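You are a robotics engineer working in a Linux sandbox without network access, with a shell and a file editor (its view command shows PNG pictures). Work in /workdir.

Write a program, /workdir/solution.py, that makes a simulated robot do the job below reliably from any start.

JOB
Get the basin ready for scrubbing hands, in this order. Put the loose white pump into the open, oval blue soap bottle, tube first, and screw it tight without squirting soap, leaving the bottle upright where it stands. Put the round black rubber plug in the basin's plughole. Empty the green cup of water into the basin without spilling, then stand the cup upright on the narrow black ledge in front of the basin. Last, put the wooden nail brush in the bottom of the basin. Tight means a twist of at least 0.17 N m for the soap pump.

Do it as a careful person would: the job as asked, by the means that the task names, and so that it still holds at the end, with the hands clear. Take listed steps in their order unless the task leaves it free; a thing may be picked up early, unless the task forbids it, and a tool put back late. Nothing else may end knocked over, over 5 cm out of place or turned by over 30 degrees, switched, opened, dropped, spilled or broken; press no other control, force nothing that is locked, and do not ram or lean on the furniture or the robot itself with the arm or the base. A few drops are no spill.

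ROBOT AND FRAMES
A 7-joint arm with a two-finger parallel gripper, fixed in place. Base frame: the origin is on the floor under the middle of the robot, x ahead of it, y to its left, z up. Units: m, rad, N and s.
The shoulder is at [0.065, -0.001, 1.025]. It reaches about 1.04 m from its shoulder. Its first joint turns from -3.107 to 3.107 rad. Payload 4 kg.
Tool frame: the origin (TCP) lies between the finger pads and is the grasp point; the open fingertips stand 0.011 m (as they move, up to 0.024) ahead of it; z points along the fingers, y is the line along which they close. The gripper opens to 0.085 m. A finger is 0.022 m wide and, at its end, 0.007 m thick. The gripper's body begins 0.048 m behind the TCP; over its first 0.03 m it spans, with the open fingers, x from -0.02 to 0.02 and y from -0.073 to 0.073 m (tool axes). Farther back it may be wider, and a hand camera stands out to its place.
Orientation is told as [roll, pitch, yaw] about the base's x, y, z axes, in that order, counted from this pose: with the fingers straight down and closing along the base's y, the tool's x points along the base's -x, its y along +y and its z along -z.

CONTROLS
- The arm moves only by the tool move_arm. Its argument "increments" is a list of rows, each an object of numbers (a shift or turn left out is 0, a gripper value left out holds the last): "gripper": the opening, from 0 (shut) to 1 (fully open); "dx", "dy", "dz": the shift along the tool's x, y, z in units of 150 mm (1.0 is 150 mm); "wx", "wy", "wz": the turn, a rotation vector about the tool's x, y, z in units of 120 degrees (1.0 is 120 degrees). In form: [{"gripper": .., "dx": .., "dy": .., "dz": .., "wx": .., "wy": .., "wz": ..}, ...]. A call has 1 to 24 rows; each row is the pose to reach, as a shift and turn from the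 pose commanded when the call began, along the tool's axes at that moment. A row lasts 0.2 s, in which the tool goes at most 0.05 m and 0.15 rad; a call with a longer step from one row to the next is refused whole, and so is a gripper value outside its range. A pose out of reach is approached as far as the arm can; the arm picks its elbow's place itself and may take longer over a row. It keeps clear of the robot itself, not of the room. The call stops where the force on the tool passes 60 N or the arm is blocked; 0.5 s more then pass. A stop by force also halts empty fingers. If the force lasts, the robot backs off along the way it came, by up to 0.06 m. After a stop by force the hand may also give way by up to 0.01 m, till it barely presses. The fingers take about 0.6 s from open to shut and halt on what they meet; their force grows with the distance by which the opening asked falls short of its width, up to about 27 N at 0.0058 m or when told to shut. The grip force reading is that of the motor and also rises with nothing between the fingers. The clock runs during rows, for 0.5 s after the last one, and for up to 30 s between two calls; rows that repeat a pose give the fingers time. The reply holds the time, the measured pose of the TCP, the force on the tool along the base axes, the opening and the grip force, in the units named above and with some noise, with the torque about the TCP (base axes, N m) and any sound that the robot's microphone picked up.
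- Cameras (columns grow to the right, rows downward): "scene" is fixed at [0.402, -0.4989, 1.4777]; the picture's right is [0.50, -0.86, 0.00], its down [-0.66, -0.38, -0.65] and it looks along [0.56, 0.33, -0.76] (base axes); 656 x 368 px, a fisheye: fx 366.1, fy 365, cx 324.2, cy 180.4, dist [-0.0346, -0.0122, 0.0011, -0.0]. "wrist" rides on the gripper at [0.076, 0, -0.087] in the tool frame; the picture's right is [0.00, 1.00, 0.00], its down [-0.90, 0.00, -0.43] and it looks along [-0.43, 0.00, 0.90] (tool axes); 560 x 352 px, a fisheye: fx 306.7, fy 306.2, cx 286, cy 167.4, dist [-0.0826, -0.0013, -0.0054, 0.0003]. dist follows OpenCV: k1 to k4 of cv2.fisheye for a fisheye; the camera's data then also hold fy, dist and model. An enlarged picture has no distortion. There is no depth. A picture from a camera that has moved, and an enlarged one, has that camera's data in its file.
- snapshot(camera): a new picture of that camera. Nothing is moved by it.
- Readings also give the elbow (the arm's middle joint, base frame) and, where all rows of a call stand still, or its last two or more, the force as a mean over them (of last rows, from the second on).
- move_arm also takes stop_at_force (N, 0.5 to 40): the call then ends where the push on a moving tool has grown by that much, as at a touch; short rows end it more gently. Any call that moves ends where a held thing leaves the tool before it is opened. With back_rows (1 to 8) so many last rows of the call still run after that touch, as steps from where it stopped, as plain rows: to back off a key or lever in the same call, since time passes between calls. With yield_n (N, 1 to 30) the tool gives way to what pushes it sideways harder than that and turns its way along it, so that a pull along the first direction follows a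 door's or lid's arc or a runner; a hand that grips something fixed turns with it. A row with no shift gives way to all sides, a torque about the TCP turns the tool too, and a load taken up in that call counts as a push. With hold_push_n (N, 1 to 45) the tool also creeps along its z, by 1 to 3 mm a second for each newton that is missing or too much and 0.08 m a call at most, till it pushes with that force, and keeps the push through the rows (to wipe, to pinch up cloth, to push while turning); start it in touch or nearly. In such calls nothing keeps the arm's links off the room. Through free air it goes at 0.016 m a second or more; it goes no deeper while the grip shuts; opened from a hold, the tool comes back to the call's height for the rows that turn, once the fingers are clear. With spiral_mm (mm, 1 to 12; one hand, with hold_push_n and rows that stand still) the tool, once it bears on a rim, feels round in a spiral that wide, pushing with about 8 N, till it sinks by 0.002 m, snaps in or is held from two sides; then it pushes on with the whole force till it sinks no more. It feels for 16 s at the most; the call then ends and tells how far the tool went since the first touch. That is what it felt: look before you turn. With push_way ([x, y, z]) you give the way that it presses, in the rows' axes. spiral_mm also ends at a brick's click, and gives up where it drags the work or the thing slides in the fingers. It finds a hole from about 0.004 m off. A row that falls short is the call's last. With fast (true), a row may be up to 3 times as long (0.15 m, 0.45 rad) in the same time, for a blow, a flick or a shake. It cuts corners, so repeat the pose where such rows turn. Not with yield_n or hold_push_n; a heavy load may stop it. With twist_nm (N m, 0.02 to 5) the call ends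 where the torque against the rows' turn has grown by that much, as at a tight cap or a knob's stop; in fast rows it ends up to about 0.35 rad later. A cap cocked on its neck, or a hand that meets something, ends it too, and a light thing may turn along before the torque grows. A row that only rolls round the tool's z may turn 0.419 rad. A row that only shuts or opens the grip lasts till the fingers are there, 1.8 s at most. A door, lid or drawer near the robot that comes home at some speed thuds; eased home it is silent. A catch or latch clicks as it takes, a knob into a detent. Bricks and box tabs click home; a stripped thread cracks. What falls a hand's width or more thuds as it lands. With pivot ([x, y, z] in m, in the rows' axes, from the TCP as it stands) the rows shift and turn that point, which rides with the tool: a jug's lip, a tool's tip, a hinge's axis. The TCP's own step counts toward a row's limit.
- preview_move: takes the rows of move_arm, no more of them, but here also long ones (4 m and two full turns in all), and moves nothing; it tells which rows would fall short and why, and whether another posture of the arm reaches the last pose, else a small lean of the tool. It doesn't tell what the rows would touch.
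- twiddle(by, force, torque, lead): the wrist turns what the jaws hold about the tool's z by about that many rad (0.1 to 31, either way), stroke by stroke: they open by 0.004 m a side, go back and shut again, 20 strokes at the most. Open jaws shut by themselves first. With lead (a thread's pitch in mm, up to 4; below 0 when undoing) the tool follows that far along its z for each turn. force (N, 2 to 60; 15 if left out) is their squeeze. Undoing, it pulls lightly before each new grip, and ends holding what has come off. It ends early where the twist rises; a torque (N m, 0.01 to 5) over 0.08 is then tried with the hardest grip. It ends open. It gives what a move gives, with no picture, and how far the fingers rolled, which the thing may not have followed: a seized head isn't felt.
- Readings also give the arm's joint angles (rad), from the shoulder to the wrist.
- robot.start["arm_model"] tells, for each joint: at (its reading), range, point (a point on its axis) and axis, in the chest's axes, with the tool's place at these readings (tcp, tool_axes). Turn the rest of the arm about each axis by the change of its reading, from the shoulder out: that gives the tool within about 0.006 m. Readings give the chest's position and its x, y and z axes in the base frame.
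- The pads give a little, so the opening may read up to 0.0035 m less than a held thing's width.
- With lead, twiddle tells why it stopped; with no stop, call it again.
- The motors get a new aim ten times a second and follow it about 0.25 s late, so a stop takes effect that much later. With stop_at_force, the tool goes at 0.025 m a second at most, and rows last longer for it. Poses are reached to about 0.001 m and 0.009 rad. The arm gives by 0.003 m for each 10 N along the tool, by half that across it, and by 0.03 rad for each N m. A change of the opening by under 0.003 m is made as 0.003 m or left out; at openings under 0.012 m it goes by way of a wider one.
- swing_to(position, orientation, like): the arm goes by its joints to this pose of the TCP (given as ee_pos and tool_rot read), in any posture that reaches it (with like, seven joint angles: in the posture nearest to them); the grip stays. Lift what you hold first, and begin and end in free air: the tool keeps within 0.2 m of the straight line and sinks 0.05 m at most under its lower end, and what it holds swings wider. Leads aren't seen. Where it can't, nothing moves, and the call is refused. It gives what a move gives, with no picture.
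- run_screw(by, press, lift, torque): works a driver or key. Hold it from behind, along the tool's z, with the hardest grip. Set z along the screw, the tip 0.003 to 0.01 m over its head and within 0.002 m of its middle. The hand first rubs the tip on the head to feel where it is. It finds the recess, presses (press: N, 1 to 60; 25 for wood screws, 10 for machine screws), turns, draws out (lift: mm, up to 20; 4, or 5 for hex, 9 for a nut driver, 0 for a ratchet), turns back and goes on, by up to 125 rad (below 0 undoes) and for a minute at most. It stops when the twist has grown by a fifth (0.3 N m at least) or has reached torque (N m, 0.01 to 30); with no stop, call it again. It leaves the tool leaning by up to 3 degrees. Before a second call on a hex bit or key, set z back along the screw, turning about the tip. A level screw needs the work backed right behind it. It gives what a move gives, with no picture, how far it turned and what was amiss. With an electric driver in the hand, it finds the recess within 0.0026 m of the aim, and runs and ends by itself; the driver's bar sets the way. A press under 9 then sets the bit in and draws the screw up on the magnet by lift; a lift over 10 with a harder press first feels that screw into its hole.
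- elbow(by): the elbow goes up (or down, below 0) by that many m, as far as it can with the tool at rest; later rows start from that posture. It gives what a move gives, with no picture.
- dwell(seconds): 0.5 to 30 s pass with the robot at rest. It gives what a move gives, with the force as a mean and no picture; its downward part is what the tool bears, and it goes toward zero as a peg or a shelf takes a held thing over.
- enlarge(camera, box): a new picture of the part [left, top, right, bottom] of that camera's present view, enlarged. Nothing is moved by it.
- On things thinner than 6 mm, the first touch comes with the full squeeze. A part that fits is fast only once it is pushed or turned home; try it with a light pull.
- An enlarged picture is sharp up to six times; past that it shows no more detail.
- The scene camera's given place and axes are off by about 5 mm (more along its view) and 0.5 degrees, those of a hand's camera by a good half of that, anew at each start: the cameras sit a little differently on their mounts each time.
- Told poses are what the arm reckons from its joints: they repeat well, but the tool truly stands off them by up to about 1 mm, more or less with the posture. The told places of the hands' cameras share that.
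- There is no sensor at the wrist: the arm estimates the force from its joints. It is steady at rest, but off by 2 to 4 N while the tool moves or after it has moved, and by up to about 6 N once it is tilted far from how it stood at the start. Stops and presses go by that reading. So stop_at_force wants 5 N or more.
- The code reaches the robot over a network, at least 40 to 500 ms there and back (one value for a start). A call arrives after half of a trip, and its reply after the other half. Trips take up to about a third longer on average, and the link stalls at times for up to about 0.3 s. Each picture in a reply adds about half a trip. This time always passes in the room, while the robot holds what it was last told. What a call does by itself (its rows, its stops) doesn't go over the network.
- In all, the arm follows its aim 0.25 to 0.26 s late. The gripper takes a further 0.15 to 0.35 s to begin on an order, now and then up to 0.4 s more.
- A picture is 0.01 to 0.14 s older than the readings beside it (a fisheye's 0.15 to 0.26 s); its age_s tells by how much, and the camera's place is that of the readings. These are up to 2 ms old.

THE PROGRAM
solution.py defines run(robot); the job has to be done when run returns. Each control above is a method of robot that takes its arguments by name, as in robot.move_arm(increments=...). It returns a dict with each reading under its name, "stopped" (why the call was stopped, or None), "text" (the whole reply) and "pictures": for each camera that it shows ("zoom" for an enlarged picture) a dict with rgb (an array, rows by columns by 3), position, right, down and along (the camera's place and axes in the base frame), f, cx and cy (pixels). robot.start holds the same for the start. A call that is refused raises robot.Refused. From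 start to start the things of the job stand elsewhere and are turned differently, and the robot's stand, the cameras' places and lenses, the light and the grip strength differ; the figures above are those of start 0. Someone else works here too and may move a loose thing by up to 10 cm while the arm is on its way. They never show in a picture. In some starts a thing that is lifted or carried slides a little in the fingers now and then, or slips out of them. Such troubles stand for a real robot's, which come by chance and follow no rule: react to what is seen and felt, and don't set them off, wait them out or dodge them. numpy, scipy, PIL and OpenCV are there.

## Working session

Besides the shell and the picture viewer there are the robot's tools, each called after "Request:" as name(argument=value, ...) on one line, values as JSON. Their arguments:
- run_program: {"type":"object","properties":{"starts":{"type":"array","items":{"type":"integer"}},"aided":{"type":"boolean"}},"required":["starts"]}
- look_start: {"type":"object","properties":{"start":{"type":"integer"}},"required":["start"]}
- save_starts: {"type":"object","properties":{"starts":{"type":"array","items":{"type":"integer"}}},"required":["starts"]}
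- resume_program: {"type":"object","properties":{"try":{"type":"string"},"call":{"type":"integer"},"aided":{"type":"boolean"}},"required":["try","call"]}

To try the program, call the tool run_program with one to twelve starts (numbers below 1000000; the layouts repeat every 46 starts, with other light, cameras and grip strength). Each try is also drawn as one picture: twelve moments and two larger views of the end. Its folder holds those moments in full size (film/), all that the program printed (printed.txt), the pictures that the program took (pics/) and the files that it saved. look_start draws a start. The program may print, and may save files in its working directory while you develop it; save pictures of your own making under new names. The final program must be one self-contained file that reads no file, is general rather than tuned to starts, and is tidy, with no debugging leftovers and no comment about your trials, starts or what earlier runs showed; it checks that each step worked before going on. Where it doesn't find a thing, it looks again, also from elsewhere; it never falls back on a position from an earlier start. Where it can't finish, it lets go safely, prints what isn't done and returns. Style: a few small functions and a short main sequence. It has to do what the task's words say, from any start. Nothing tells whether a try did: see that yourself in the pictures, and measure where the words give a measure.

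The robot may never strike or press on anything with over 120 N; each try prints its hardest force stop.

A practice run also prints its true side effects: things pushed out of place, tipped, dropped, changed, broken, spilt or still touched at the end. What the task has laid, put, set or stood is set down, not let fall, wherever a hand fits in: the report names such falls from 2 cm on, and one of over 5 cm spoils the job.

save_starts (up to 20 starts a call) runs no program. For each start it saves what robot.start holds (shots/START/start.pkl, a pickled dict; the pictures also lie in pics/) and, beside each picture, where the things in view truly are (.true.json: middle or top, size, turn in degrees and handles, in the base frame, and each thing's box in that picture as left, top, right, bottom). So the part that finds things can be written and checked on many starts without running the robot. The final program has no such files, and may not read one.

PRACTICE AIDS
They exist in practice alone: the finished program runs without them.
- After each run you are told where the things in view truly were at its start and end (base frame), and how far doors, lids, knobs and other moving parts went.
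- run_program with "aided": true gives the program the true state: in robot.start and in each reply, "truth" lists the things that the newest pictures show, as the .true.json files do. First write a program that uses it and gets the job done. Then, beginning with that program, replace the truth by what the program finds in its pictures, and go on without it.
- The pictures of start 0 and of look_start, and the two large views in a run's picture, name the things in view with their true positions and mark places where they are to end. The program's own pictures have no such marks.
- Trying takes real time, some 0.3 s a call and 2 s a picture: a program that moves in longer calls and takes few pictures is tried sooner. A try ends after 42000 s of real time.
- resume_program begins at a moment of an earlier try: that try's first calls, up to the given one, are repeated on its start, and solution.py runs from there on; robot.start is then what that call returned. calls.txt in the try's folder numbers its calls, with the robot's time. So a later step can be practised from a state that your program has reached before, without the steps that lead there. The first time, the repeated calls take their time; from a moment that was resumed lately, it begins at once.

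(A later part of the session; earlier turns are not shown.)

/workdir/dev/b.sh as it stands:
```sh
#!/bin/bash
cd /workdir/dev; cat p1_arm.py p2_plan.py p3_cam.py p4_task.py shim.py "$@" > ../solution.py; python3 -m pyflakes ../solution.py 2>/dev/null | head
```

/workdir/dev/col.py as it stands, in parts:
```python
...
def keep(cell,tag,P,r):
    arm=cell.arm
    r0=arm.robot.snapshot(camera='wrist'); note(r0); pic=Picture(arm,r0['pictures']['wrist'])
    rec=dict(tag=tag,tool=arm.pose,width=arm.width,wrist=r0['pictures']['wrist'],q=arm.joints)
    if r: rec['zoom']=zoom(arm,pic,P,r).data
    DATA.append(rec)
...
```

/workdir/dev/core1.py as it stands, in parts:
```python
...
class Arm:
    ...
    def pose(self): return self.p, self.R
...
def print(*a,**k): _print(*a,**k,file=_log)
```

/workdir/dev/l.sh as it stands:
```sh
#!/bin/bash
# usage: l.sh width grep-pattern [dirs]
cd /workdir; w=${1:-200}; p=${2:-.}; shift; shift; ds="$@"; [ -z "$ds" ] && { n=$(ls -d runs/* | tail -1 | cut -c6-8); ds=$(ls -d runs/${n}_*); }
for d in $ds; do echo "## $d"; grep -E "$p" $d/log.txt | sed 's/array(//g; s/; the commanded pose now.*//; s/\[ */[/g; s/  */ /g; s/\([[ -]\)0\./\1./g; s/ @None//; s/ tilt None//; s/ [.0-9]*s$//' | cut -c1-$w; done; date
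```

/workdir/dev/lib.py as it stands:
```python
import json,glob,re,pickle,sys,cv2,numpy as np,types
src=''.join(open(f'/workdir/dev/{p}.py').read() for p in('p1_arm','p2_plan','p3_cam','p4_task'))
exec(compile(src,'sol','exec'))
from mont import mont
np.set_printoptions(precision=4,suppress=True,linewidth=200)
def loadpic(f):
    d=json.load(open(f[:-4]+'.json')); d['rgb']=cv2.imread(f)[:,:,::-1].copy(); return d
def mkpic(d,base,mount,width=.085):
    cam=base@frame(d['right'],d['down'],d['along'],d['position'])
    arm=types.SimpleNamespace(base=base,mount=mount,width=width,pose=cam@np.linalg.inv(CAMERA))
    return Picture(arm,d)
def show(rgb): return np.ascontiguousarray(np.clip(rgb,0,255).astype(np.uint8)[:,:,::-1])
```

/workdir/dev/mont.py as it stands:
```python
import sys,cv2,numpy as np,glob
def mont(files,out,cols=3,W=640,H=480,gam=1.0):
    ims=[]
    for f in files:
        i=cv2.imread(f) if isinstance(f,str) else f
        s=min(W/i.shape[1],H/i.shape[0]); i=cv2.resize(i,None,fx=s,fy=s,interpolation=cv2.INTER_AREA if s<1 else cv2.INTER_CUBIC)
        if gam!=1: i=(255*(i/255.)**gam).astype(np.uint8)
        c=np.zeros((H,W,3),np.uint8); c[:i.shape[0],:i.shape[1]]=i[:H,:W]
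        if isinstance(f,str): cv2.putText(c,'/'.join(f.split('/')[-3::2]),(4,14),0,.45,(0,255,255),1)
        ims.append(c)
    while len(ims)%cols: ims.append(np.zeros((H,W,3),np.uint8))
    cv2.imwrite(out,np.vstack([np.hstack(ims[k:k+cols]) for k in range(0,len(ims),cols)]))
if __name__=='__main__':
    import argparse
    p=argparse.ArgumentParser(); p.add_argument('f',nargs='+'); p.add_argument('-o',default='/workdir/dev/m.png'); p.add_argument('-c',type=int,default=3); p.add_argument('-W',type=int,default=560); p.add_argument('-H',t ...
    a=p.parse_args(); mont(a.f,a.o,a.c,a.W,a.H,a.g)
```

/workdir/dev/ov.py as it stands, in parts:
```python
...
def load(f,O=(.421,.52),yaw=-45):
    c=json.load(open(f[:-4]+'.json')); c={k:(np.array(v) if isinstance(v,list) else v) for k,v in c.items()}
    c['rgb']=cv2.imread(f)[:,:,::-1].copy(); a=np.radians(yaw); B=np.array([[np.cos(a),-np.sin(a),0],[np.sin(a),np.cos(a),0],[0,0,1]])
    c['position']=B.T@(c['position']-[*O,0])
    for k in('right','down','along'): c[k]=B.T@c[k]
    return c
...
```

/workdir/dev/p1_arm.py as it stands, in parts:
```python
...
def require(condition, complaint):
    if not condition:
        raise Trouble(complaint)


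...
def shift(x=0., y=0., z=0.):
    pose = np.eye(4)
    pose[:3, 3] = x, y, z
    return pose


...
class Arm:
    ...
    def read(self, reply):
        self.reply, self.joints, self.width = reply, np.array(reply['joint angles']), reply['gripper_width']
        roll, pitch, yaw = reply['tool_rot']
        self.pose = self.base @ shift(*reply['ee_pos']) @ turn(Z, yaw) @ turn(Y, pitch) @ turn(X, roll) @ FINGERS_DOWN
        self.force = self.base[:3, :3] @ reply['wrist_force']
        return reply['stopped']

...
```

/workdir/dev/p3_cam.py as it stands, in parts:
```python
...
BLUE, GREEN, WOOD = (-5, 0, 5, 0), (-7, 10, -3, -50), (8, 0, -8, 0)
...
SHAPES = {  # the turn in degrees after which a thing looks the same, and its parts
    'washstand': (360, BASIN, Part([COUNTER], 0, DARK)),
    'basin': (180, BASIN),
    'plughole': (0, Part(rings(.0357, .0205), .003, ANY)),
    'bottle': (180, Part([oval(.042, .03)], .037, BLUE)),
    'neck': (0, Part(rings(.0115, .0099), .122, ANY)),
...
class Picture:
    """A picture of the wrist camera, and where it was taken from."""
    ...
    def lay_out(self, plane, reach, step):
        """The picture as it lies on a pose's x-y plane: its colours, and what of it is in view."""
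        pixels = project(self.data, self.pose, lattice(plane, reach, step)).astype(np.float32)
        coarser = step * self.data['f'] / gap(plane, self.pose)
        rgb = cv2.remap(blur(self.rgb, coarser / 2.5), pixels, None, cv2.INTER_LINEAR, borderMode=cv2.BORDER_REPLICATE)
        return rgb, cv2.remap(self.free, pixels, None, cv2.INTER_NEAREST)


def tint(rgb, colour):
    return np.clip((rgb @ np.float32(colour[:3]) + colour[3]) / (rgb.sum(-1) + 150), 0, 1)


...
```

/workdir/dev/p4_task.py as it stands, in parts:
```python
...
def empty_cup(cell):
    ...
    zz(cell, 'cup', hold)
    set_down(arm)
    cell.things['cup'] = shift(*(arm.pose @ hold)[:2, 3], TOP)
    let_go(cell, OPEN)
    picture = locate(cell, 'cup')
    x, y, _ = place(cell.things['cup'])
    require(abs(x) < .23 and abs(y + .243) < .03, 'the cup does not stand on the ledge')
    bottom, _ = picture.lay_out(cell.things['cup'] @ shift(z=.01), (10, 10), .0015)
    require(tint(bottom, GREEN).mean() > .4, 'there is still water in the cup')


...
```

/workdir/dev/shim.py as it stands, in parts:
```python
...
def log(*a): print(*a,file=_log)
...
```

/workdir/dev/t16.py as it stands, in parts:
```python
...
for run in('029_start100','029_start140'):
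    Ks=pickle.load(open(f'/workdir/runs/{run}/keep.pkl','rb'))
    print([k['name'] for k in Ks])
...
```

View /workdir/dev/m.png

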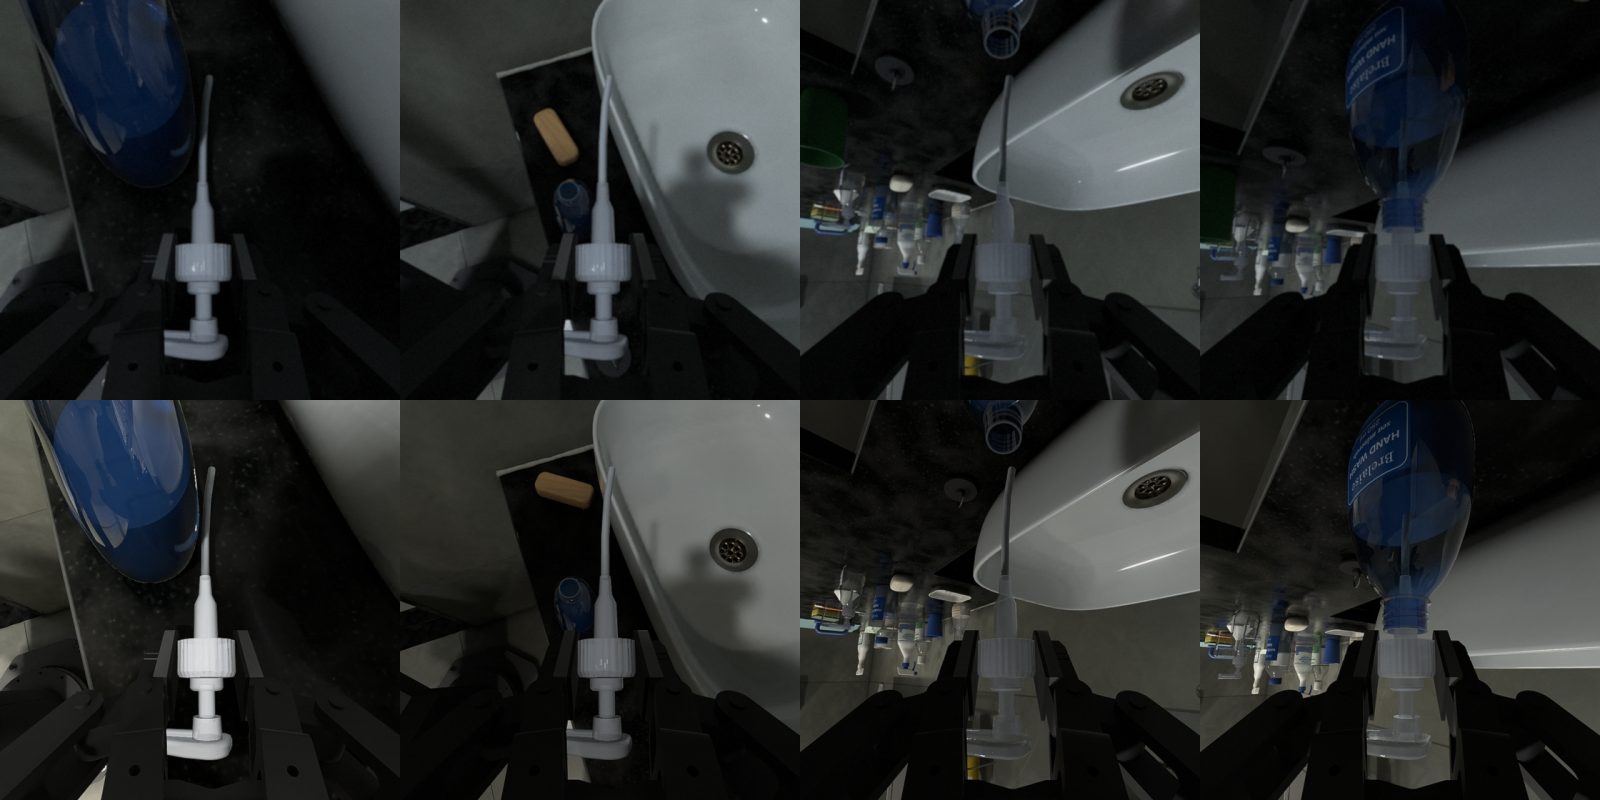

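```bash
cd /workdir/dev && python3 - <<'EOF'
def sub(f,a,b):
    s=open(f).read(); assert s.count(a)==1,(f,a,s.count(a)); open(f,'w').write(s.replace(a,b))
sub('p4_task.py',"""    require(tint(bottom, GREEN).mean() > .4, 'there is still water in the cup')""","""    log('  W', bottom.mean((0, 1)))""")
EOF
./b.sh
```

```text
(no output)
```

Request:
run_program(starts=[200,201,202,203,204,205], aided=true)

```text
start 200: the program ran to its end; ended at 321 s after 165 calls; force stops 0; side effects: none; picture: runs/030_start200/film.png
truly, at the start (base frame, m): blue soap bottle middle [0.36, 0.37, 0.805], turned -51.0 degrees; rubber basin plug middle [0.464, 0.245, 0.763], turned 143.0 degrees; plughole top [0.525, 0.55, 0.772], turned -45.0 degrees; plastic cup middle [0.581, -0.065, 0.794], turned 120.0 degrees; white basin middle [0.527, 0.556, 0.808], turned -45.0 degrees; basin ledge top [0.355, 0.383, 0.744], turned -45.0 degrees; nail brush middle [0.269, 0.51, 0.761], turned -78.0 degrees; basin top [0.527, 0.556, 0.78], turned -45.0 degrees
truly, at the end (base frame, m): blue soap bottle middle [0.359, 0.373, 0.805], turned -52.0 degrees; rubber basin plug middle [0.464, 0.245, 0.763], turned 143.0 degrees; plughole top [0.525, 0.55, 0.772], turned -45.0 degrees; plastic cup middle [0.581, -0.065, 0.794], turned 120.0 degrees; white basin middle [0.527, 0.556, 0.808], turned -45.0 degrees; basin ledge top [0.355, 0.383, 0.744], turned -45.0 degrees; nail brush middle [0.269, 0.51, 0.761], turned -78.0 degrees; basin top [0.527, 0.556, 0.78], turned -45.0 degrees; soap pump head middle [0.361, 0.365, 0.899], slid to -0.0 (shut 0.0, open 0.011); soap pump middle [0.359, 0.373, 0.817], turned 11.0 degrees; tap knob middle [0.603,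 0.626, 1.034], turned to 0.0 degrees (shut 0.0, open 90.0)
truly, parts that move: tap knob turns from 0 (shut) to 90 (open) degrees: 0 at the start, 0 to 0 on the way, 0 at the end; soap pump head slides from 0 (shut) to 11 (open) mm: -0 at the start, -0 to -0 on the way, -0 at the end; spare pump head slides from 0 (shut) to 11 (open) mm: -0 at the start, -0 to -0 on the way, -0 at the end
tighten_pump: the bottle is nowhere to be seen
tighten_pump: the bottle is nowhere to be seen
tighten_pump: the bottle is nowhere to be seen
tighten_pump: the bottle is nowhere to be seen
Not done: screw the pump tight; plug the basin; empty the cup and stand it on the ledge; put the brush in the basin

start 201: the program ran to its end; ended at 757 s after 385 calls; force stops 0; side effects: none; picture: runs/030_start201/film.png
truly, at the start (base frame, m): blue soap bottle middle [0.289, 0.299, 0.805], turned -51.0 degrees; rubber basin plug middle [0.446, 0.206, 0.763], turned 83.0 degrees; plughole top [0.455, 0.479, 0.772], turned -45.0 degrees; plastic cup middle [0.49, 0.053, 0.794], turned 69.0 degrees; white basin middle [0.457, 0.485, 0.808], turned -45.0 degrees; basin ledge top [0.284, 0.313, 0.744], turned -45.0 degrees; nail brush middle [0.199, 0.418, 0.761], turned -66.0 degrees; basin top [0.457, 0.485, 0.78], turned -45.0 degrees; spare pump head middle [0.723, -0.127, 0.895], slid to -0.0 (shut 0.0, open 0.011); spare pump middle [0.728, -0.12, 0.813], turned -37.0 degrees; clear spare bottle middle [0.728, -0.12, 0.805], turned -37.0 degrees
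truly, at the end (base frame, m): blue soap bottle middle [0.284, 0.288, 0.805], turned -52.0 degrees; rubber basin plug middle [0.455, 0.479, 0.791], turned 120.0 degrees; plughole top [0.455, 0.479, 0.772], turned -45.0 degrees; plastic cup middle [0.422, 0.176, 0.794], turned 96.0 degrees; white basin middle [0.457, 0.485, 0.808], turned -45.0 degrees; nail brush middle [0.196, 0.491, 0.761], turned -66.0 degrees; basin top [0.457, 0.485, 0.78], turned -45.0 degrees; soap pump head middle [0.278, 0.282, 0.895], slid to -0.0 (shut 0.0, open 0.011); soap pump middle [0.284, 0.288, 0.813], turned -49.0 degrees; tap knob middle [0.532, 0.555, 1.034], turned to 0.0 degrees (shut 0.0, open 90.0)
truly, parts that move: spare pump head slides from 0 (shut) to 11 (open) mm: -0 at the start, -0 to -0 on the way, -0 at the end; soap pump head slides from 0 (shut) to 11 (open) mm: -0 at the start, -0 to 0.6 on the way, -0 at the end; tap knob turns from 0 (shut) to 90 (open) degrees: 0 at the start, 0 to 0 on the way, 0 at the end
insert_pump: the tube does not go in
put_brush: the arm could not get to its place
put_brush: the arm could not get to its place
put_brush: the arm could not get to its place
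put_brush: the arm could not get to its place
Not done: put the brush in the basin

start 202: the program ran to its end; ended at 690 s after 307 calls; force stops 0; side effects: none; picture: runs/030_start202/film.png
truly, at the start (base frame, m): blue soap bottle middle [0.254, 0.405, 0.805], turned -51.0 degrees; rubber basin plug middle [0.421, 0.336, 0.763], turned -178.0 degrees; plughole top [0.419, 0.585, 0.772], turned -45.0 degrees; plastic cup middle [0.586, 0.154, 0.794], turned -85.0 degrees; white basin middle [0.421, 0.591, 0.808], turned -45.0 degrees; basin ledge top [0.249, 0.419, 0.744], turned -45.0 degrees; nail brush middle [0.084, 0.583, 0.761], turned -112.0 degrees; basin top [0.421, 0.591, 0.78], turned -45.0 degrees; spare pump head middle [0.688, -0.021, 0.895], slid to -0.0 (shut 0.0, open 0.011)
truly, at the end (base frame, m): blue soap bottle middle [0.258, 0.412, 0.805], turned -47.0 degrees; rubber basin plug middle [0.419, 0.585, 0.791], turned -155.0 degrees; plughole top [0.419, 0.585, 0.772], turned -45.0 degrees; plastic cup middle [0.365, 0.3, 0.794], turned 96.0 degrees; white basin middle [0.421, 0.591, 0.808], turned -45.0 degrees; basin ledge top [0.249, 0.419, 0.744], turned -45.0 degrees; nail brush middle [0.467, 0.556, 0.797], turned -109.0 degrees; basin top [0.421, 0.591, 0.78], turned -45.0 degrees; soap pump head middle [0.256, 0.42, 0.895], slid to -0.0 (shut 0.0, open 0.011); soap pump middle [0.258, 0.412, 0.813], turned -168.0 degrees; tap knob middle [0.497, 0.661, 1.034], turned to 0.0 degrees (shut 0.0, open 90.0)
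truly, parts that move: spare pump head slides from 0 (shut) to 11 (open) mm: -0 at the start, -0 to -0 on the way, -0 at the end; tap knob turns from 0 (shut) to 90 (open) degrees: 0 at the start, 0 to 0 on the way, 0 at the end; soap pump head slides from 0 (shut) to 11 (open) mm: -0 at the start, -0 to 0.8 on the way, -0 at the end

start 203: the program ran to its end; ended at 368 s after 174 calls; force stops 0; side effects: none; picture: runs/030_start203/film.png
truly, at the start (base frame, m): blue soap bottle middle [0.324, 0.405, 0.805], turned -51.0 degrees; rubber basin plug middle [0.421, 0.282, 0.763], turned -137.0 degrees; plughole top [0.49, 0.585, 0.772], turned -45.0 degrees; plastic cup middle [0.612, 0.156, 0.794], turned 29.0 degrees; white basin middle [0.492, 0.591, 0.808], turned -45.0 degrees; basin ledge top [0.319, 0.419, 0.744], turned -45.0 degrees; nail brush middle [0.205, 0.477, 0.761], turned 149.0 degrees; basin top [0.492, 0.591, 0.78], turned -45.0 degrees; soap pump middle [0.37, 0.391, 0.758], turned 26.0 degrees; soap pump head middle [0.399, 0.314, 0.755], slid to -0.0 (shut 0.0, open 0.011)
truly, at the end (base frame, m): blue soap bottle middle [0.342, 0.403, 0.805], turned -65.0 degrees; rubber basin plug middle [0.421, 0.282, 0.763], turned -137.0 degrees; plughole top [0.49, 0.585, 0.772], turned -45.0 degrees; plastic cup middle [0.612, 0.156, 0.794], turned 29.0 degrees; white basin middle [0.492, 0.591, 0.808], turned -45.0 degrees; basin ledge top [0.319, 0.419, 0.744], turned -45.0 degrees; nail brush middle [0.205, 0.477, 0.761], turned 149.0 degrees; basin top [0.492, 0.591, 0.78], turned -45.0 degrees; soap pump middle [0.376, 0.406, 0.758], turned 10.0 degrees; soap pump head middle [0.382, 0.323, 0.756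], slid to -0.0 (shut 0.0, open 0.011); tap knob middle [0.568, 0.661, 1.034], turned to 0.0 degrees (shut 0.0, open 90.0)
truly, parts that move: soap pump head slides from 0 (shut) to 11 (open) mm: -0 at the start, -0 to 0.5 on the way, -0 at the end; tap knob turns from 0 (shut) to 90 (open) degrees: 0 at the start, 0 to 0 on the way, 0 at the end
insert_pump: the collar does not go over the neck
insert_pump: the collar does not go over the neck
insert_pump: there is no way to take the pump
insert_pump: there is no way to take the pump
Not done: put the pump into the bottle; screw the pump tight; plug the basin; empty the cup and stand it on the ledge; put the brush in the basin

start 204: the program ran to its end; ended at 565 s after 296 calls; force stops 0; side effects: none; picture: runs/030_start204/film.png
truly, at the start (base frame, m): blue soap bottle middle [0.335, -0.254, 0.805], turned -141.0 degrees; rubber basin plug middle [0.179, -0.385, 0.763], turned -29.0 degrees; plughole top [0.514, -0.419, 0.772], turned -135.0 degrees; plastic cup middle [0.063, -0.395, 0.794], turned -149.0 degrees; white basin middle [0.521, -0.421, 0.808], turned -135.0 degrees; nail brush middle [0.501, -0.119, 0.761], turned -57.0 degrees; basin top [0.521, -0.421, 0.78], turned -135.0 degrees
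truly, at the end (base frame, m): blue soap bottle middle [0.341, -0.253, 0.805], turned -140.0 degrees; rubber basin plug middle [0.514, -0.419, 0.791], turned 6.0 degrees; plughole top [0.514, -0.419, 0.772], turned -135.0 degrees; plastic cup middle [0.206, -0.39, 0.794], turned -134.0 degrees; white basin middle [0.521, -0.421, 0.808], turned -135.0 degrees; nail brush middle [0.472, -0.467, 0.798], turned -42.0 degrees; basin top [0.521, -0.421, 0.78], turned -135.0 degrees; soap pump head middle [0.333, -0.25, 0.895], slid to -0.0 (shut 0.0, open 0.011); soap pump middle [0.341, -0.253, 0.813], turned -109.0 degrees; tap knob middle [0.591, -0.497, 1.034], turned to 0.0 degrees (shut 0.0, open 90.0)
truly, parts that move: tap knob turns from 0 (shut) to 90 (open) degrees: 0 at the start, 0 to 0 on the way, 0 at the end; soap pump head slides from 0 (shut) to 11 (open) mm: -0 at the start, -0 to 0.8 on the way, -0 at the end; spare pump head slides from 0 (shut) to 11 (open) mm: -0 at the start, -0 to -0 on the way, -0 at the end

start 205: the program ran to its end; ended at 684 s after 319 calls; force stops 0; side effects: none; picture: runs/030_start205/film.png
truly, at the start (base frame, m): blue soap bottle middle [0.289, 0.37, 0.805], turned -51.0 degrees; rubber basin plug middle [0.41, 0.232, 0.763], turned -138.0 degrees; plughole top [0.454, 0.55, 0.772], turned -45.0 degrees; plastic cup middle [0.486, 0.004, 0.794], turned 104.0 degrees; white basin middle [0.457, 0.556, 0.808], turned -45.0 degrees; basin ledge top [0.284, 0.383, 0.744], turned -45.0 degrees; nail brush middle [0.177, 0.529, 0.761], turned -73.0 degrees; basin top [0.457, 0.556, 0.78], turned -45.0 degrees; soap pump middle [0.335, 0.356, 0.758], turned 26.0 degrees; soap pump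 head middle [0.364, 0.278, 0.755], slid to -0.0 (shut 0.0, open 0.011)
truly, at the end (base frame, m): blue soap bottle middle [0.293, 0.362, 0.805], turned -44.0 degrees; rubber basin plug middle [0.454, 0.55, 0.791], turned -14.0 degrees; plughole top [0.454, 0.55, 0.772], turned -45.0 degrees; plastic cup middle [0.426, 0.24, 0.794], turned -38.0 degrees; white basin middle [0.457, 0.556, 0.808], turned -45.0 degrees; basin ledge top [0.284, 0.383, 0.744], turned -45.0 degrees; nail brush middle [0.177, 0.529, 0.761], turned -73.0 degrees; basin top [0.457, 0.556, 0.78], turned -45.0 degrees; soap pump head middle [0.29, 0.371, 0.895], slid to -0.0 (shut 0.0, open 0.011); soap pump middle [0.293, 0.362, 0.813], turned -164.0 degrees; tap knob middle [0.532, 0.626, 1.034], turned to 0.0 degrees (shut 0.0, open 90.0)
truly, parts that move: soap pump head slides from 0 (shut) to 11 (open) mm: -0 at the start, -0 to 0.7 on the way, -0 at the end; tap knob turns from 0 (shut) to 90 (open) degrees: 0 at the start, 0 to 0 on the way, 0 at the end; spare pump head slides from 0 (shut) to 11 (open) mm: -0 at the start, -0 to -0 on the way, -0 at the end; top vanity unit drawer slides from 0 (shut) to 415 (open) mm: 0 at the start, 0 to 0 on the way, 0 at the end
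put_brush: the arm could not get to its place
put_brush: the arm could not get to its place
put_brush: the arm could not get to its place
put_brush: the arm could not get to its place
Not done: put the brush in the basin
```

```bash
cd /workdir/dev; ./l.sh 150 '^  f.*(bottle|spout)|^!!|^=====|^  H' runs/030_start200 | head -40; ./l.sh 150 '^  f.*(bottle|spout|neck|pump)|^!!|^=====|^  H|press<ins|insert_pump' runs/030_start203 | head -70
```

```text
## runs/030_start200
===== get_bearings [. . .]
===== insert_pump [.9203 3.2174 -2.3368]
 f survey bottle .57 [-.0005 -.2522] 0 off 161.2 err [-13.9 -2.5] 6 z .805 tilt 0
 f look_at<locate<locate_top< bottle .61 [.0123 -.2501] -7 off 12.9 err [-1.2 -.3] -2 z .805 tilt 0
 f look_at<locate<locate_top< bottle .63 [.0118 -.2502] -7 off .4 err [-1.6 -.4] -2 z .805 tilt 0
 H pump in tool [-1.2 .2 -.4] world [1.1 -.2 -.5] tilt 90 expected 90 @ None None
 H pump in tool [-1.6 1.3 -.1] world [1.7 .8 -.9] tilt 90 expected 90 @ None None
 H pump in tool [-.5 .5 -.5] world [-.4 .4 .7] tilt 0 expected 0 @ None None
 H pump in tool [-.6 .6 -.7] world [-.5 .4 .9] tilt 0 expected 0 @ None None
===== tighten_pump [.9203 3.2174 -2.3368]
 f look_at<locate<locate_top< bottle .22 [.0237 -.262 ] -56 off 16.8 err [13.1 -13.6] -49 z .805 tilt 0
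 f survey<locate<locate_top<t bottle .46 [-.0023 -.2487] -6 off 164.1 err [-12.8 -.4] 1 z .805 tilt 0
 f look_at<locate<locate_top< bottle .17 [.0157 -.2593] -36 off 20.8 err [5.1 -10.9] -29 z .805 tilt 0
 f survey<locate<locate_top<t bottle .31 [.2007 -.2732] -18 off 62.7 err [190.2 -24.9] -11 z .805 tilt 0
 f survey<locate<locate_top<t bottle .40 [.01 -.2452] -6 off 154.2 err [-.6 3.1] 1 z .805 tilt 0
 f look_at<locate<locate_top< bottle .22 [.0269 -.2627] -52 off 24.3 err [16.3 -14.3] -46 z .805 tilt 0
 f survey<locate<locate_top<t bottle .42 [.01 -.247] 0 off 153.5 err [-.6 1.4] 7 z .805 tilt 0
 f look_at<locate<locate_top< bottle .22 [.0242 -.2622] -59 off 20.8 err [13.6 -13.8] -52 z .805 tilt 0
 f survey<locate<locate_top<t bottle .47 [-.0023 -.2487] -6 off 164.1 err [-12.8 -.4] 1 z .805 tilt 0
 f look_at<locate<locate_top< bottle .20 [.0181 -.2621] -54 off 24.3 err [7.5 -13.8] -47 z .805 tilt 0
 f survey<locate<locate_top<t bottle .31 [.2007 -.2732] -18 off 62.7 err [190.2 -24.9] -11 z .805 tilt 0
 f survey<locate<locate_top<t bottle .43 [.01 -.2452] -6 off 154.2 err [-.6 3.1] 1 z .805 tilt 0
 f look_at<locate<locate_top< bottle .22 [.0266 -.2624] -54 off 23.9 err [16. -14.] -47 z .805 tilt 0
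 f survey<locate<locate_top<t bottle .41 [.01 -.2452] -6 off 154.2 err [-.6 3.1] 1 z .805 tilt 0
 f look_at<locate<locate_top< bottle .22 [.0266 -.2624] -52 off 23.9 err [16. -14.] -46 z .805 tilt 0
 f survey<locate<locate_top<t bottle .47 [-.0023 -.2487] -6 off 164.1 err [-12.8 -.4] 1 z .805 tilt 0
 f look_at<locate<locate_top< bottle .16 [.0153 -.259 ] -38 off 20.4 err [4.7 -10.7] -31 z .805 tilt 0
 f survey<locate<locate_top<t bottle .30 [.2025 -.2715] -12 off 65.1 err [191.9 -23.1] -5 z .805 tilt 0
 f survey<locate<locate_top<t bottle .40 [.01 -.247] 0 off 153.5 err [-.6 1.4] 7 z .805 tilt 0
 f look_at<locate<locate_top< bottle .23 [.0257 -.262 ] -57 off 21.7 err [15.1 -13.7] -50 z .805 tilt 0
 f survey<locate<locate_top<t bottle .39 [.01 -.247] 0 off 153.5 err [-.6 1.4] 7 z .805 tilt 0
 f look_at<locate<locate_top< bottle .22 [.0266 -.2624] -54 off 22.7 err [16. -14.1] -47 z .805 tilt 0
 f survey<locate<locate_top<t bottle .45 [-.0023 -.2487] -12 off 164.1 err [-12.8 -.4] -5 z .805 tilt 0
 f look_at<locate<locate_top< bottle .17 [.0157 -.2593] -36 off 20.8 err [5.1 -10.9] -29 z .805 tilt 0
 f survey<locate<locate_top<t bottle .29 [.2007 -.2715] -12 off 63.7 err [190.2 -23.1] -5 z .805 tilt 0
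 f survey<locate<locate_top<t bottle .38 [.01 -.247] 0 off 153.5 err [-.6 1.4] 7 z .805 tilt 0
 f look_at<locate<locate_top< bottle .22 [.0251 -.262 ] -57 off 21.3 err [14.5 -13.6] -50 z .805 tilt 0
 f survey<locate<locate_top<t bottle .40 [.01 -.247] 0 off 153.5 err [-.6 1.4] 7 z .805 tilt 0
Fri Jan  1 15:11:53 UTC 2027
## runs/030_start203
===== get_bearings [. . .]
===== insert_pump [-1.2798 2.7785 -2.0058]
 f survey bottle .60 [.0013 -.2505] -6 off 160.2 err [-13.3 -. ] 0 z .805 tilt 0
 f survey pump .74 [.0664 -.2308] 162 off 115.2 err [-2.4 1.1] 1 z .758 tilt 90
 f look_at<locate<locate_top< bottle .53 [.0142 -.2472] 1 off 13.4 err [-.3 3.3] 7 z .805 tilt 0
 f look_at<locate<locate_top< bottle .70 [.0133 -.2495] -6 off 2.5 err [-1.2 1. ] 0 z .805 tilt 0
 f locate_top<insert_pump neck .87 [.0132 -.249 ] -6 off .5 err [-1.4 1.5] 0 z .805 tilt 0
 f look_at<locate<take<insert pump .74 [.0673 -.2307] 160 off .9 err [-1.5 1.3] -0 z .758 tilt 90
m grip<take<insert_pump 65.0 [.1449 -.2582 .8755] q [.3 .7 -. 1.8 -.8 1. 2.3] F [2. -2. -2.] w .05 .1 
 f still_there<take<insert_pu pump .79 [.0665 -.2304] 160 off .8 err [-2.3 1.5] -0 z .758 tilt 90
m take<insert_pump 68.2 [.1446 -.2581 .8152] q [.2 .8 -.1 1.8 -.9 .9 2.4] F [3. -2. -1.] w .05 .1 
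 f still_there<take<insert_pu pump .77 [.0665 -.2304] 160 off .8 err [-2.3 1.5] -0 z .758 tilt 90
m take<insert_pump 70.2 [.1275 -.252 .7928] q [.3 .8 -.1 1.8 -.9 .8 2.5] F [4. -3. 1.] w .05 .0 
 f still_there<take<insert_pu pump .80 [.0665 -.2304] 160 off .8 err [-2.3 1.5] -0 z .758 tilt 90
m take<insert_pump 72.2 [.1084 -.2449 .7697] q [.3 .9 -.1 1.8 -1. .7 2.5] F [2. -3. .] w .05 .1 
m grip<take<insert_pump 73.9 [.1083 -.2458 .77 ] q [.3 .9 -.1 1.8 -1. .7 2.5] F [2. -3. .] w .0275 26.9 
 H pump in tool [-1.7 -.8 -.8] world [1.5 -1.4 -.5] tilt 90 expected 90 @ None None
m reach<insert_pump 75.4 [.108 -.2455 .7997] q [.3 .8 -.1 1.8 -.9 .8 2.4] F [2. -2. -1.] w .0275 26.5 
m reach<insert_pump 77.3 [.108 -.2451 1.0004] q [.3 .5 -. 1.7 -.7 1.2 2. ] F [2. -3. -2.] w .0275 26.9 
 H pump in tool [-2. .1 -.5] world [1.8 -.5 -.9] tilt 90 expected 90 @ None None
m reach<insert_pump 85.4 [.0049 -.2569 1.0089] q [1.5 .4 . 1.8 1. 1.2 1. ] F [-1. -2. 3.] w .0275 26.1 
 H pump in tool [-1.2 .3 -.8] world [-.1 .3 1.4] tilt 1 expected 0 @ None None
m insert_pump 90.6 [.0046 -.2565 .8964] q [1.6 .7 .1 1.9 1.1 1. .7] F [2. -1. 3.] w .0275 26.4 
m reach<insert_pump 91.4 [.0042 -.2571 .8885] q [1.6 .7 .1 1.9 1.1 1. .7] F [1. -1. 2.] w .0275 26.2 
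m reach<insert_pump 92.2 [.0049 -.2571 .8877] q [1.6 .7 .1 1.9 1.1 1. .7] F [1. -1. 3.] w .0275 26.5 
m reach<insert_pump 92.9 [.0048 -.2571 .889 ] q [1.6 .7 .1 1.9 1.1 1. .7] F [. -1. 3.] w .0275 26.2 
m reach<insert_pump 93.7 [.0049 -.2555 .8878] q [1.6 .7 .1 1.9 1.1 1. .7] F [. -1. 3.] w .0275 27.0 
 H pump in tool [-.3 -.9 -.3] world [.5 -.7 .4] tilt 0 expected 0 @ None None
m press<insert_pump 111.4 [.0066 -.2556 .8816] q [1.6 .7 . 1.9 1.1 1. .6] F [1. -2. 9.] w .0275 26.9 ['the tool went since the first touch: [.0011, -.
m reach<insert_pump 112.2 [.0051 -.2564 .8862] q [1.6 .7 . 1.9 1.1 1. .7] F [1. -1. 3.] w .0275 27.2 
m reach<insert_pump 112.9 [.0044 -.2576 .8883] q [1.6 .7 . 1.9 1.1 1. .7] F [1. -1. 3.] w .0275 26.8 
m reach<insert_pump 113.7 [.005 -.2566 .8885] q [1.6 .7 . 1.9 1.1 1. .7] F [1. -1. 3.] w .0275 27.0 
m reach<insert_pump 114.4 [.005 -.2566 .8885] q [1.6 .7 . 1.9 1.1 1. .7] F [1. -1. 3.] w .0275 27.1 
 H pump in tool [-.4 -.9 -.7] world [.4 -.8 .8] tilt 0 expected 0 @ None None
m press<insert_pump 132.2 [.0021 -.2525 .8833] q [1.5 .7 . 1.9 1.1 1. .7] F [2. -1. 7.] w .0275 26.5 ['the tool went since the first touch: [.0005, .0
m reach<insert_pump 132.9 [.0034 -.257 .8859] q [1.5 .7 . 1.9 1.1 1. .7] F [2. -. 2.] w .0275 27.1 
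m reach<insert_pump 133.7 [.0047 -.2564 .8887] q [1.5 .7 . 1.9 1.1 1. .7] F [1. -. 3.] w .0275 26.5 
m reach<insert_pump 134.4 [.0049 -.2566 .8883] q [1.5 .7 . 1.9 1.1 1. .7] F [1. -. 2.] w .0275 27.1 
 H pump in tool [-.6 -1.2 -.8] world [.6 -1. .9] tilt 0 expected 0 @ None None
m press<insert_pump 152.2 [.0015 -.2587 .8815] q [1.5 .7 . 1.9 1.1 1. .6] F [2. -. 8.] w .0275 27.2 ['the tool went since the first touch: [-.0036, .0
 f survey bottle .58 [-.0005 -.2505] 0 off 161.8 err [-12.2 -. ] 5 z .805 tilt 0
 f survey pump .74 [.0642 -.2329] 162 off 115.4 err [-2.5 1.2] 1 z .758 tilt 90
 f look_at<locate<locate_top< bottle .70 [.0113 -.2501] -6 off 11.8 err [-.5 .4] -1 z .805 tilt 0
 f locate_top<insert_pump neck 1.12 [.0111 -.2496] -6 off .5 err [-.6 .9] 0 z .805 tilt 0
 f look_at<locate<take<insert pump .66 [.0673 -.2338] 160 off 3.2 err [.6 .2] -0 z .758 tilt 90
m grip<take<insert_pump 202.3 [.1455 -.2611 .8758] q [.1 .7 -.3 1.8 -.7 .9 2.2] F [2. -4. -1.] w .05 .0 
 f still_there<take<insert_pu pump .73 [.065 -.233] 160 off 2.4 err [-1.7 1. ] -0 z .758 tilt 90
m take<insert_pump 205.6 [.1441 -.2624 .8152] q [.1 .8 -.3 1.8 -.7 .8 2.3] F [3. -3. .] w .05 .1 
 f still_there<take<insert_pu pump .73 [.065 -.233] 160 off 2.4 err [-1.7 1. ] -0 z .758 tilt 90
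m take<insert_pump 207.7 [.1272 -.2547 .7926] q [.1 .9 -.3 1.8 -.7 .7 2.3] F [3. -3. .] w .05 .0 
 f still_there<take<insert_pu pump .76 [.065 -.233] 160 off 2.4 err [-1.7 1. ] -0 z .758 tilt 90
m take<insert_pump 209.8 [.1087 -.2484 .7694] q [.1 .9 -.4 1.8 -.7 .6 2.3] F [4. -2. .] w .05 .0 
m grip<take<insert_pump 211.1 [.1084 -.2482 .7698] q [.1 .9 -.4 1.8 -.7 .6 2.3] F [4. -1. 1.] w .0275 27.0 
 H pump in tool [-.3 .4 .4] world [.1 .4 -.5] tilt 90 expected 90 @ None None
m reach<insert_pump 212.7 [.108 -.2485 .8001] q [.1 .8 -.3 1.8 -.8 .7 2.3] F [2. -2. .] w .0275 26.9 
m reach<insert_pump 214.6 [.108 -.2484 1.0002] q [.2 .5 -.3 1.7 -.6 1.1 1.9] F [3. -2. -1.] w .0275 27.0 
 H pump in tool [-.1 .3 -1.7] world [1.2 -.1 1.2] tilt 93 expected 90 @ None None
m reach<insert_pump 222.3 [.0028 -.2569 1.0091] q [1.5 .4 . 1.8 1. 1.2 1. ] F [1. 2. 3.] w .0275 27.0 
 H pump in tool [3.4 -.2 -3.9] world [-3.8 -3.5 -. ] tilt 5 expected 0 @ None None
m insert_pump 227.5 [.0027 -.2574 .8952] q [1.6 .7 .1 1.9 1.1 1. .7] F [1. 1. 5.] w .0275 26.9 
m reach<insert_pump 228.3 [.0014 -.2563 .8887] q [1.6 .7 .1 1.9 1.1 1. .7] F [. 1. 4.] w .0275 26.7 
m reach<insert_pump 229.1 [.0025 -.2571 .8876] q [1.6 .7 .1 1.9 1.1 1. .7] F [. . 4.] w .0275 26.7 
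m reach<insert_pump 229.8 [.0024 -.2561 .8877] q [1.6 .7 .1 1.9 1.1 1. .7] F [-1. -. 4.] w .0275 26.6 
m reach<insert_pump 230.5 [.0022 -.257 .8885] q [1.6 .7 .1 1.9 1.1 1. .7] F [. -. 4.] w .0275 26.7 
 H pump in tool [4.4 .6 -6. ] world [-6.1 -4.3 .5] tilt 6 expected 0 @ None None
m press<insert_pump 249.1 [.0018 -.2581 .8604] q [1.6 .7 . 1.9 1.1 1. .6] F [2. -1. 3.] w .0275 26.9 ['the tool went since the first touch: [-.0006, -
m reach<insert_pump 250.1 [.0032 -.2565 .888 ] q [1.6 .7 . 1.9 1.1 1. .7] F [1. -1. 2.] w .0275 26.6 
m reach<insert_pump 250.8 [.0015 -.2564 .8883] q [1.5 .7 . 1.9 1.1 1. .7] F [1. -2. 2.] w .0275 26.7 
m reach<insert_pump 251.6 [.0022 -.257 .8882] q [1.5 .7 . 1.9 1.1 1. .7] F [1. -2. 3.] w .0275 26.7 
```

```bash
cd /workdir/dev; ./l.sh 330 'press<ins' runs/030_start20? | sed 's/q \[[^]]*\]//' ; ./l.sh 120 '^  H pump|^!!' runs/030_start201 runs/030_start202 runs/030_start203 runs/030_start204 runs/030_start205
```

```text
## runs/030_start200
m press<insert_pump 114.7 [.0027 -.2555 .872 ]  F [1. . -.] w .0277 25.6 ['the tool went since the first touch: [.0002, .0016, -.0094]', 'stopped in row 3: it sank and bears again, or is held from two sides; the commanded pose is now the measured one']
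## runs/030_start201
m press<insert_pump 193.6 [.0284 -.2563 .8727]  F [2. -. -1.] w .0276 31.4 ['the tool went since the first touch: [.0022, -.0026, -.009]', 'stopped in row 3: it sank and bears again, or is held from two sides; the commanded pose is now the measured one']
## runs/030_start202
m press<insert_pump 142.7 [.0057 -.2592 .8813]  F [2. 1. 8.] w .0275 26.9 ['the tool went since the first touch: [-.0017, -.0007, .0003]']
m press<insert_pump 166.0 [.0109 -.2606 .8717]  F [-2. 1. .] w .0275 26.7 ['the tool went since the first touch: [.0009, -.0043, -.0092]', 'stopped in row 3: it sank and bears again, or is held from two sides; the commanded pose is now the measured one']
## runs/030_start203
m press<insert_pump 111.4 [.0066 -.2556 .8816]  F [1. -2. 9.] w .0275 26.9 ['the tool went since the first touch: [.0011, -.0007, .0]']
m press<insert_pump 132.2 [.0021 -.2525 .8833]  F [2. -1. 7.] w .0275 26.5 ['the tool went since the first touch: [.0005, .0051, .0018]']
m press<insert_pump 152.2 [.0015 -.2587 .8815]  F [2. -. 8.] w .0275 27.2 ['the tool went since the first touch: [-.0036, .0007, .0]']
m press<insert_pump 249.1 [.0018 -.2581 .8604]  F [2. -1. 3.] w .0275 26.9 ['the tool went since the first touch: [-.0006, -.001, -.023]', 'stopped in row 3: it sank and bears again, or is held from two sides; the commanded pose is now the measured one']
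m press<insert_pump 271.1 [-.0001 -.2523 .8595]  F [-1. -2. 6.] w .0275 27.0 ['the tool went since the first touch: [.0017, .0051, -.001]']
m press<insert_pump 294.0 [-.0018 -.2607 .8566]  F [6. -3. 12.] w .0275 26.9 ['the tool went since the first touch: [-.0057, .0, -.0022]']
## runs/030_start204
m press<insert_pump 116.5 [.0213 -.2485 .8731]  F [4. -4. 6.] w .0276 34.5 ['the tool went since the first touch: [.0014, .0029, .0001]']
## runs/030_start205
m press<insert_pump 121.8 [.0038 -.2609 .872 ]  F [3. 2. 5.] w .0275 42.2 ['the tool went since the first touch: [-.0014, -.0023, .0002]']
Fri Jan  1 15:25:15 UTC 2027
## runs/030_start201
 H pump in tool [-1. -.4 . ] world [.7 -.7 -.5] tilt 90 expected 90 @ None None
 H pump in tool [-.6 -1. 1. ] world [-.3 -1. -1.2] tilt 90 expected 90 @ None None
 H pump in tool [2.6 -.5 -4.2] world [4.8 -1.2 -.1] tilt 2 expected 0 @ None None
!! the tube does not go in insert_pump
 H pump in tool [1.2 .2 1.3] world [-1.6 .8 -.5] tilt 90 expected 90 @ None None
 H pump in tool [1. .1 1.1] world [-1.3 .6 -.5] tilt 90 expected 90 @ None None
 H pump in tool [1.9 -.4 1. ] world [.2 .3 -2.1] tilt 0 expected 0 @ None None
 H pump in tool [1.6 -.1 1.3] world [-.2 .2 -2. ] tilt 0 expected 0 @ None None
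!! the arm could not get to its place reach<travel<take<put_brus
!! the arm could not get to its place reach<travel<take<put_brus
!! the arm could not get to its place reach<travel<take<put_brus
!! the arm could not get to its place reach<travel<take<put_brus
## runs/030_start202
 H pump in tool [-.2 -.9 .5] world [-.4 -.8 -.5] tilt 90 expected 90 @ None None
 H pump in tool [-.5 -1.2 .7] world [-.5 -1.1 -.9] tilt 90 expected 90 @ None None
 H pump in tool [-1.9 .3 -.4] world [.5 .8 1.7] tilt 0 expected 0 @ None None
 H pump in tool [-1.8 .6 -.4] world [.2 1. 1.6] tilt 0 expected 0 @ None None
 H pump in tool [-1.3 -. -.4] world [.4 .3 1.2] tilt 1 expected 0 @ None None
## runs/030_start203
 H pump in tool [-1.7 -.8 -.8] world [1.5 -1.4 -.5] tilt 90 expected 90 @ None None
 H pump in tool [-2. .1 -.5] world [1.8 -.5 -.9] tilt 90 expected 90 @ None None
 H pump in tool [-1.2 .3 -.8] world [-.1 .3 1.4] tilt 1 expected 0 @ None None
 H pump in tool [-.3 -.9 -.3] world [.5 -.7 .4] tilt 0 expected 0 @ None None
 H pump in tool [-.4 -.9 -.7] world [.4 -.8 .8] tilt 0 expected 0 @ None None
 H pump in tool [-.6 -1.2 -.8] world [.6 -1. .9] tilt 0 expected 0 @ None None
 H pump in tool [-.3 .4 .4] world [.1 .4 -.5] tilt 90 expected 90 @ None None
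 H pump in tool [-.1 .3 -1.7] world [1.2 -.1 1.2] tilt 93 expected 90 @ None None
 H pump in tool [3.4 -.2 -3.9] world [-3.8 -3.5 -. ] tilt 5 expected 0 @ None None
 H pump in tool [4.4 .6 -6. ] world [-6.1 -4.3 .5] tilt 6 expected 0 @ None None
 H pump in tool [3.7 .4 -5.7] world [-5.4 -4. .9] tilt 7 expected 0 @ None None
 H pump in tool [6.8 -. -10.3] world [-9.4 -7.9 1.5] tilt 11 expected 0 @ None None
!! there is no way to take the pump plan_grasp<take<insert_pum
!! there is no way to take the pump plan_grasp<take<insert_pum
## runs/030_start204
 H pump in tool [-.4 .5 .3] world [.2 .5 -.5] tilt 90 expected 90 @ None None
 H pump in tool [-.3 -.2 .5] world [-.2 -.1 -.6] tilt 90 expected 90 @ None None
 H pump in tool [-1.3 1.3 1. ] world [-1.3 -1.6 .3] tilt 1 expected 0 @ None None
 H pump in tool [-.8 1. 1.1] world [-1.2 -1.3 -.1] tilt 0 expected 0 @ None None
## runs/030_start205
 H pump in tool [.7 -.1 1.2] world [-1.2 .4 -.5] tilt 90 expected 90 @ None None
 H pump in tool [. -.9 1.6] world [-1.3 -.5 -1.2] tilt 90 expected 90 @ None None
 H pump in tool [.1 -. -2.8] world [-1.7 -1.4 1.8] tilt 2 expected 1 @ None None
 H pump in tool [-.6 .9 -2.1] world [-1.5 -.1 1.8] tilt 2 expected 0 @ None None
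!! the arm could not get to its place reach<travel<take<put_brus
!! the arm could not get to its place reach<travel<take<put_brus
!! the arm could not get to its place reach<travel<take<put_brus
!! the arm could not get to its place reach<travel<take<put_brus
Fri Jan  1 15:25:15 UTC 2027
```

```bash
cd /workdir/dev && cat >> lib.py <<'EOF'
def finds(pat):
    for f in sorted(glob.glob(f'/workdir/runs/{pat}/finds.pkl')):
        for r in pickle.load(open(f,'rb')):
            r['run']=f.split('/')[-2]; yield r
def pic(r):
    p=Picture.__new__(Picture); p.data=dict(r['data'],rgb=cv2.imdecode(r['data']['rgb'],1)); p.rgb=p.data['rgb'].astype(np.float32); p.pose=r['pose']; p.free=cv2.imdecode(r['free'],0).astype(np.float32); return p
EOF
cat > t17.py <<'EOF'
from lib import *
outs=[]
for run,idx in(('030_start200',(0,2,3,4)),('030_start201',(3,4)),('030_start202',(2,3))):
    R=[r for r in finds(run) if r['finds'][0]['name']=='bottle' and 'look_at' in r['where']]
    for i in idx:
        r=R[i]; p=pic(r); print(run,i,round(r['finds'][0]['mark'],2),p.pose[:3,3],p.pose[:3,2]); outs.append(show(255*(p.rgb/255)**.6))
mont(outs,'m.png',4,400,400)
EOF
python3 t17.py
```

```text
030_start200 0 0.61 [ 0.0007 -0.2534  1.0572] [ 0.0008 -0.0003 -1.    ]
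030_start200 2 0.22 [ 0.0134 -0.2483  1.0579] [-0.0024 -0.0023 -1.    ]
030_start200 3 0.17 [-0.0003 -0.2499  1.0568] [-0.0008  0.0004 -1.    ]
030_start200 4 0.22 [ 0.0084 -0.2481  1.0567] [-0.0008 -0.0007 -1.    ]
030_start201 3 0.46 [ 0.0148 -0.2551  1.0578] [ 0.0023 -0.0001 -1.    ]
030_start201 4 0.44 [ 0.0196 -0.2566  1.0575] [-0.004  -0.0008 -1.    ]
030_start202 2 0.51 [ 0.0165 -0.2494  1.055 ] [ 0.0043 -0.0036 -1.    ]
030_start202 3 0.54 [ 0.0179 -0.2537  1.0548] [-0.001   0.0039 -1.    ]
```

View /workdir/dev/m.png

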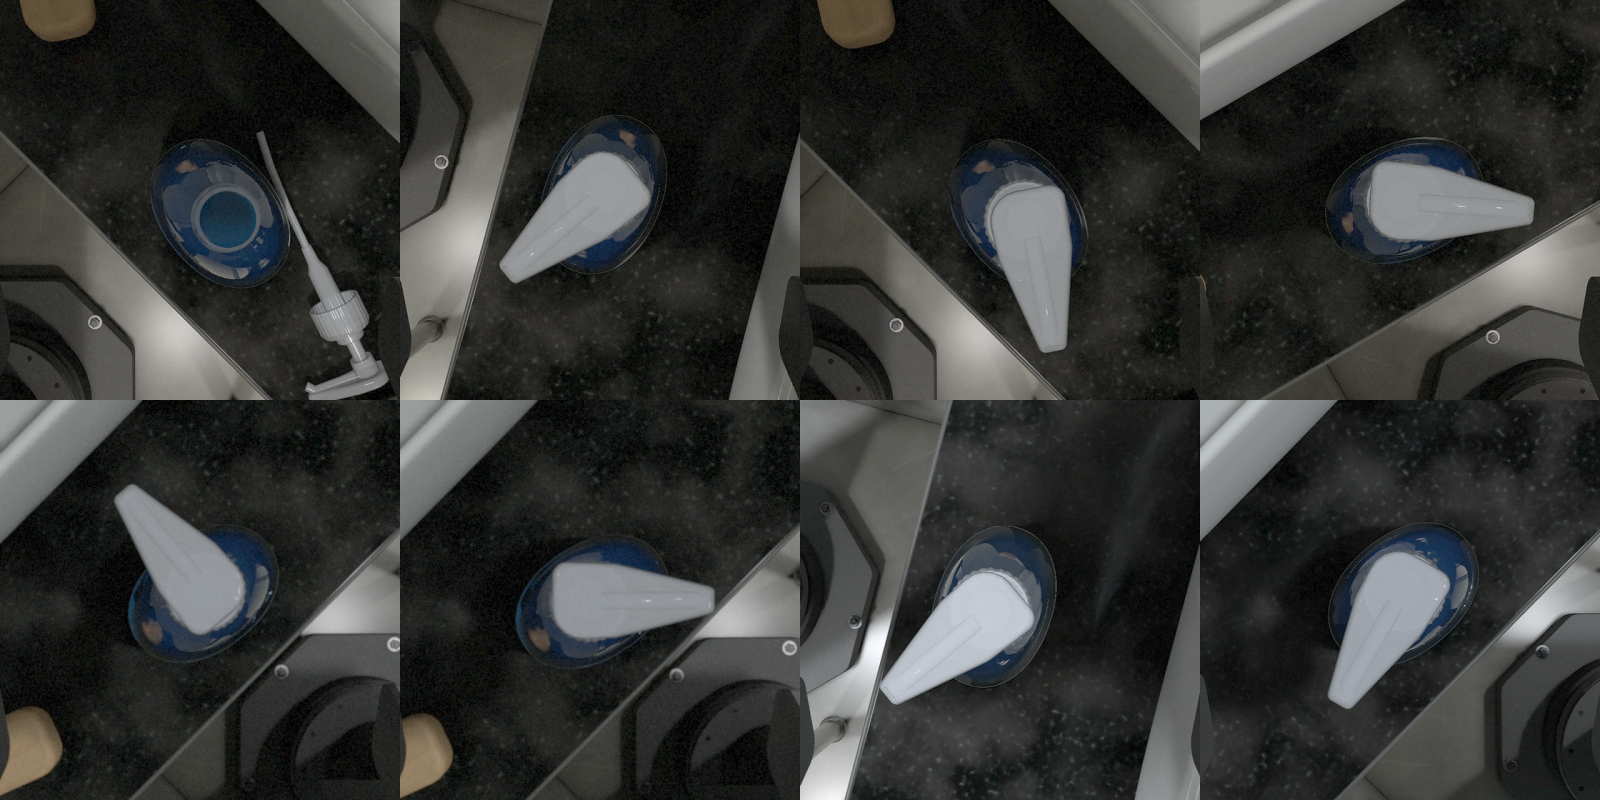

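```bash
cd /workdir/dev && cat > t18.py <<'EOF'
from lib import *
outs=[]
for run,idx in(('030_start201',(0,1,2)),('030_start203',(6,7,8,9,11)),('030_start205',(0,2)),('030_start203',(3,5))):
    Ks=[k for k in pickle.load(open(f'/workdir/runs/{run}/keep.pkl','rb')) if k['name']=='pump']
    for i in idx:
        k=Ks[i]; p=mkpic(k['zoom'],k['base'],k['mount'],k['width'])
        rgb,_=p.lay_out(k['tool']@k['hold']@shift(0,0,.0145),(330,80),.0003); im=show(255*(rgb/255)**.6)
        for o in SHAPES['pump'][1].outlines: cv2.polylines(im,[np.round(o/.0003+[330,80]).astype(np.int32)],True,(0,255,0),1)
        cv2.putText(im,f'{run} {i}',(4,14),0,.5,(0,255,255)); outs.append(im)
mont(outs,'m.png',2,661,161)
EOF
python3 t18.py; grep -n "move_arm\|snapshot" ../runs/030_start203/calls.txt | awk '$2>88 && $2<113'
```

```text
52:52 90.6 s move_arm
53:53 91.4 s move_arm
54:54 92.2 s move_arm
55:55 92.9 s move_arm
56:56 93.7 s move_arm
57:57 93.7 s snapshot
59:59 111.4 s move_arm
60:60 112.2 s move_arm
61:61 112.9 s move_arm
```

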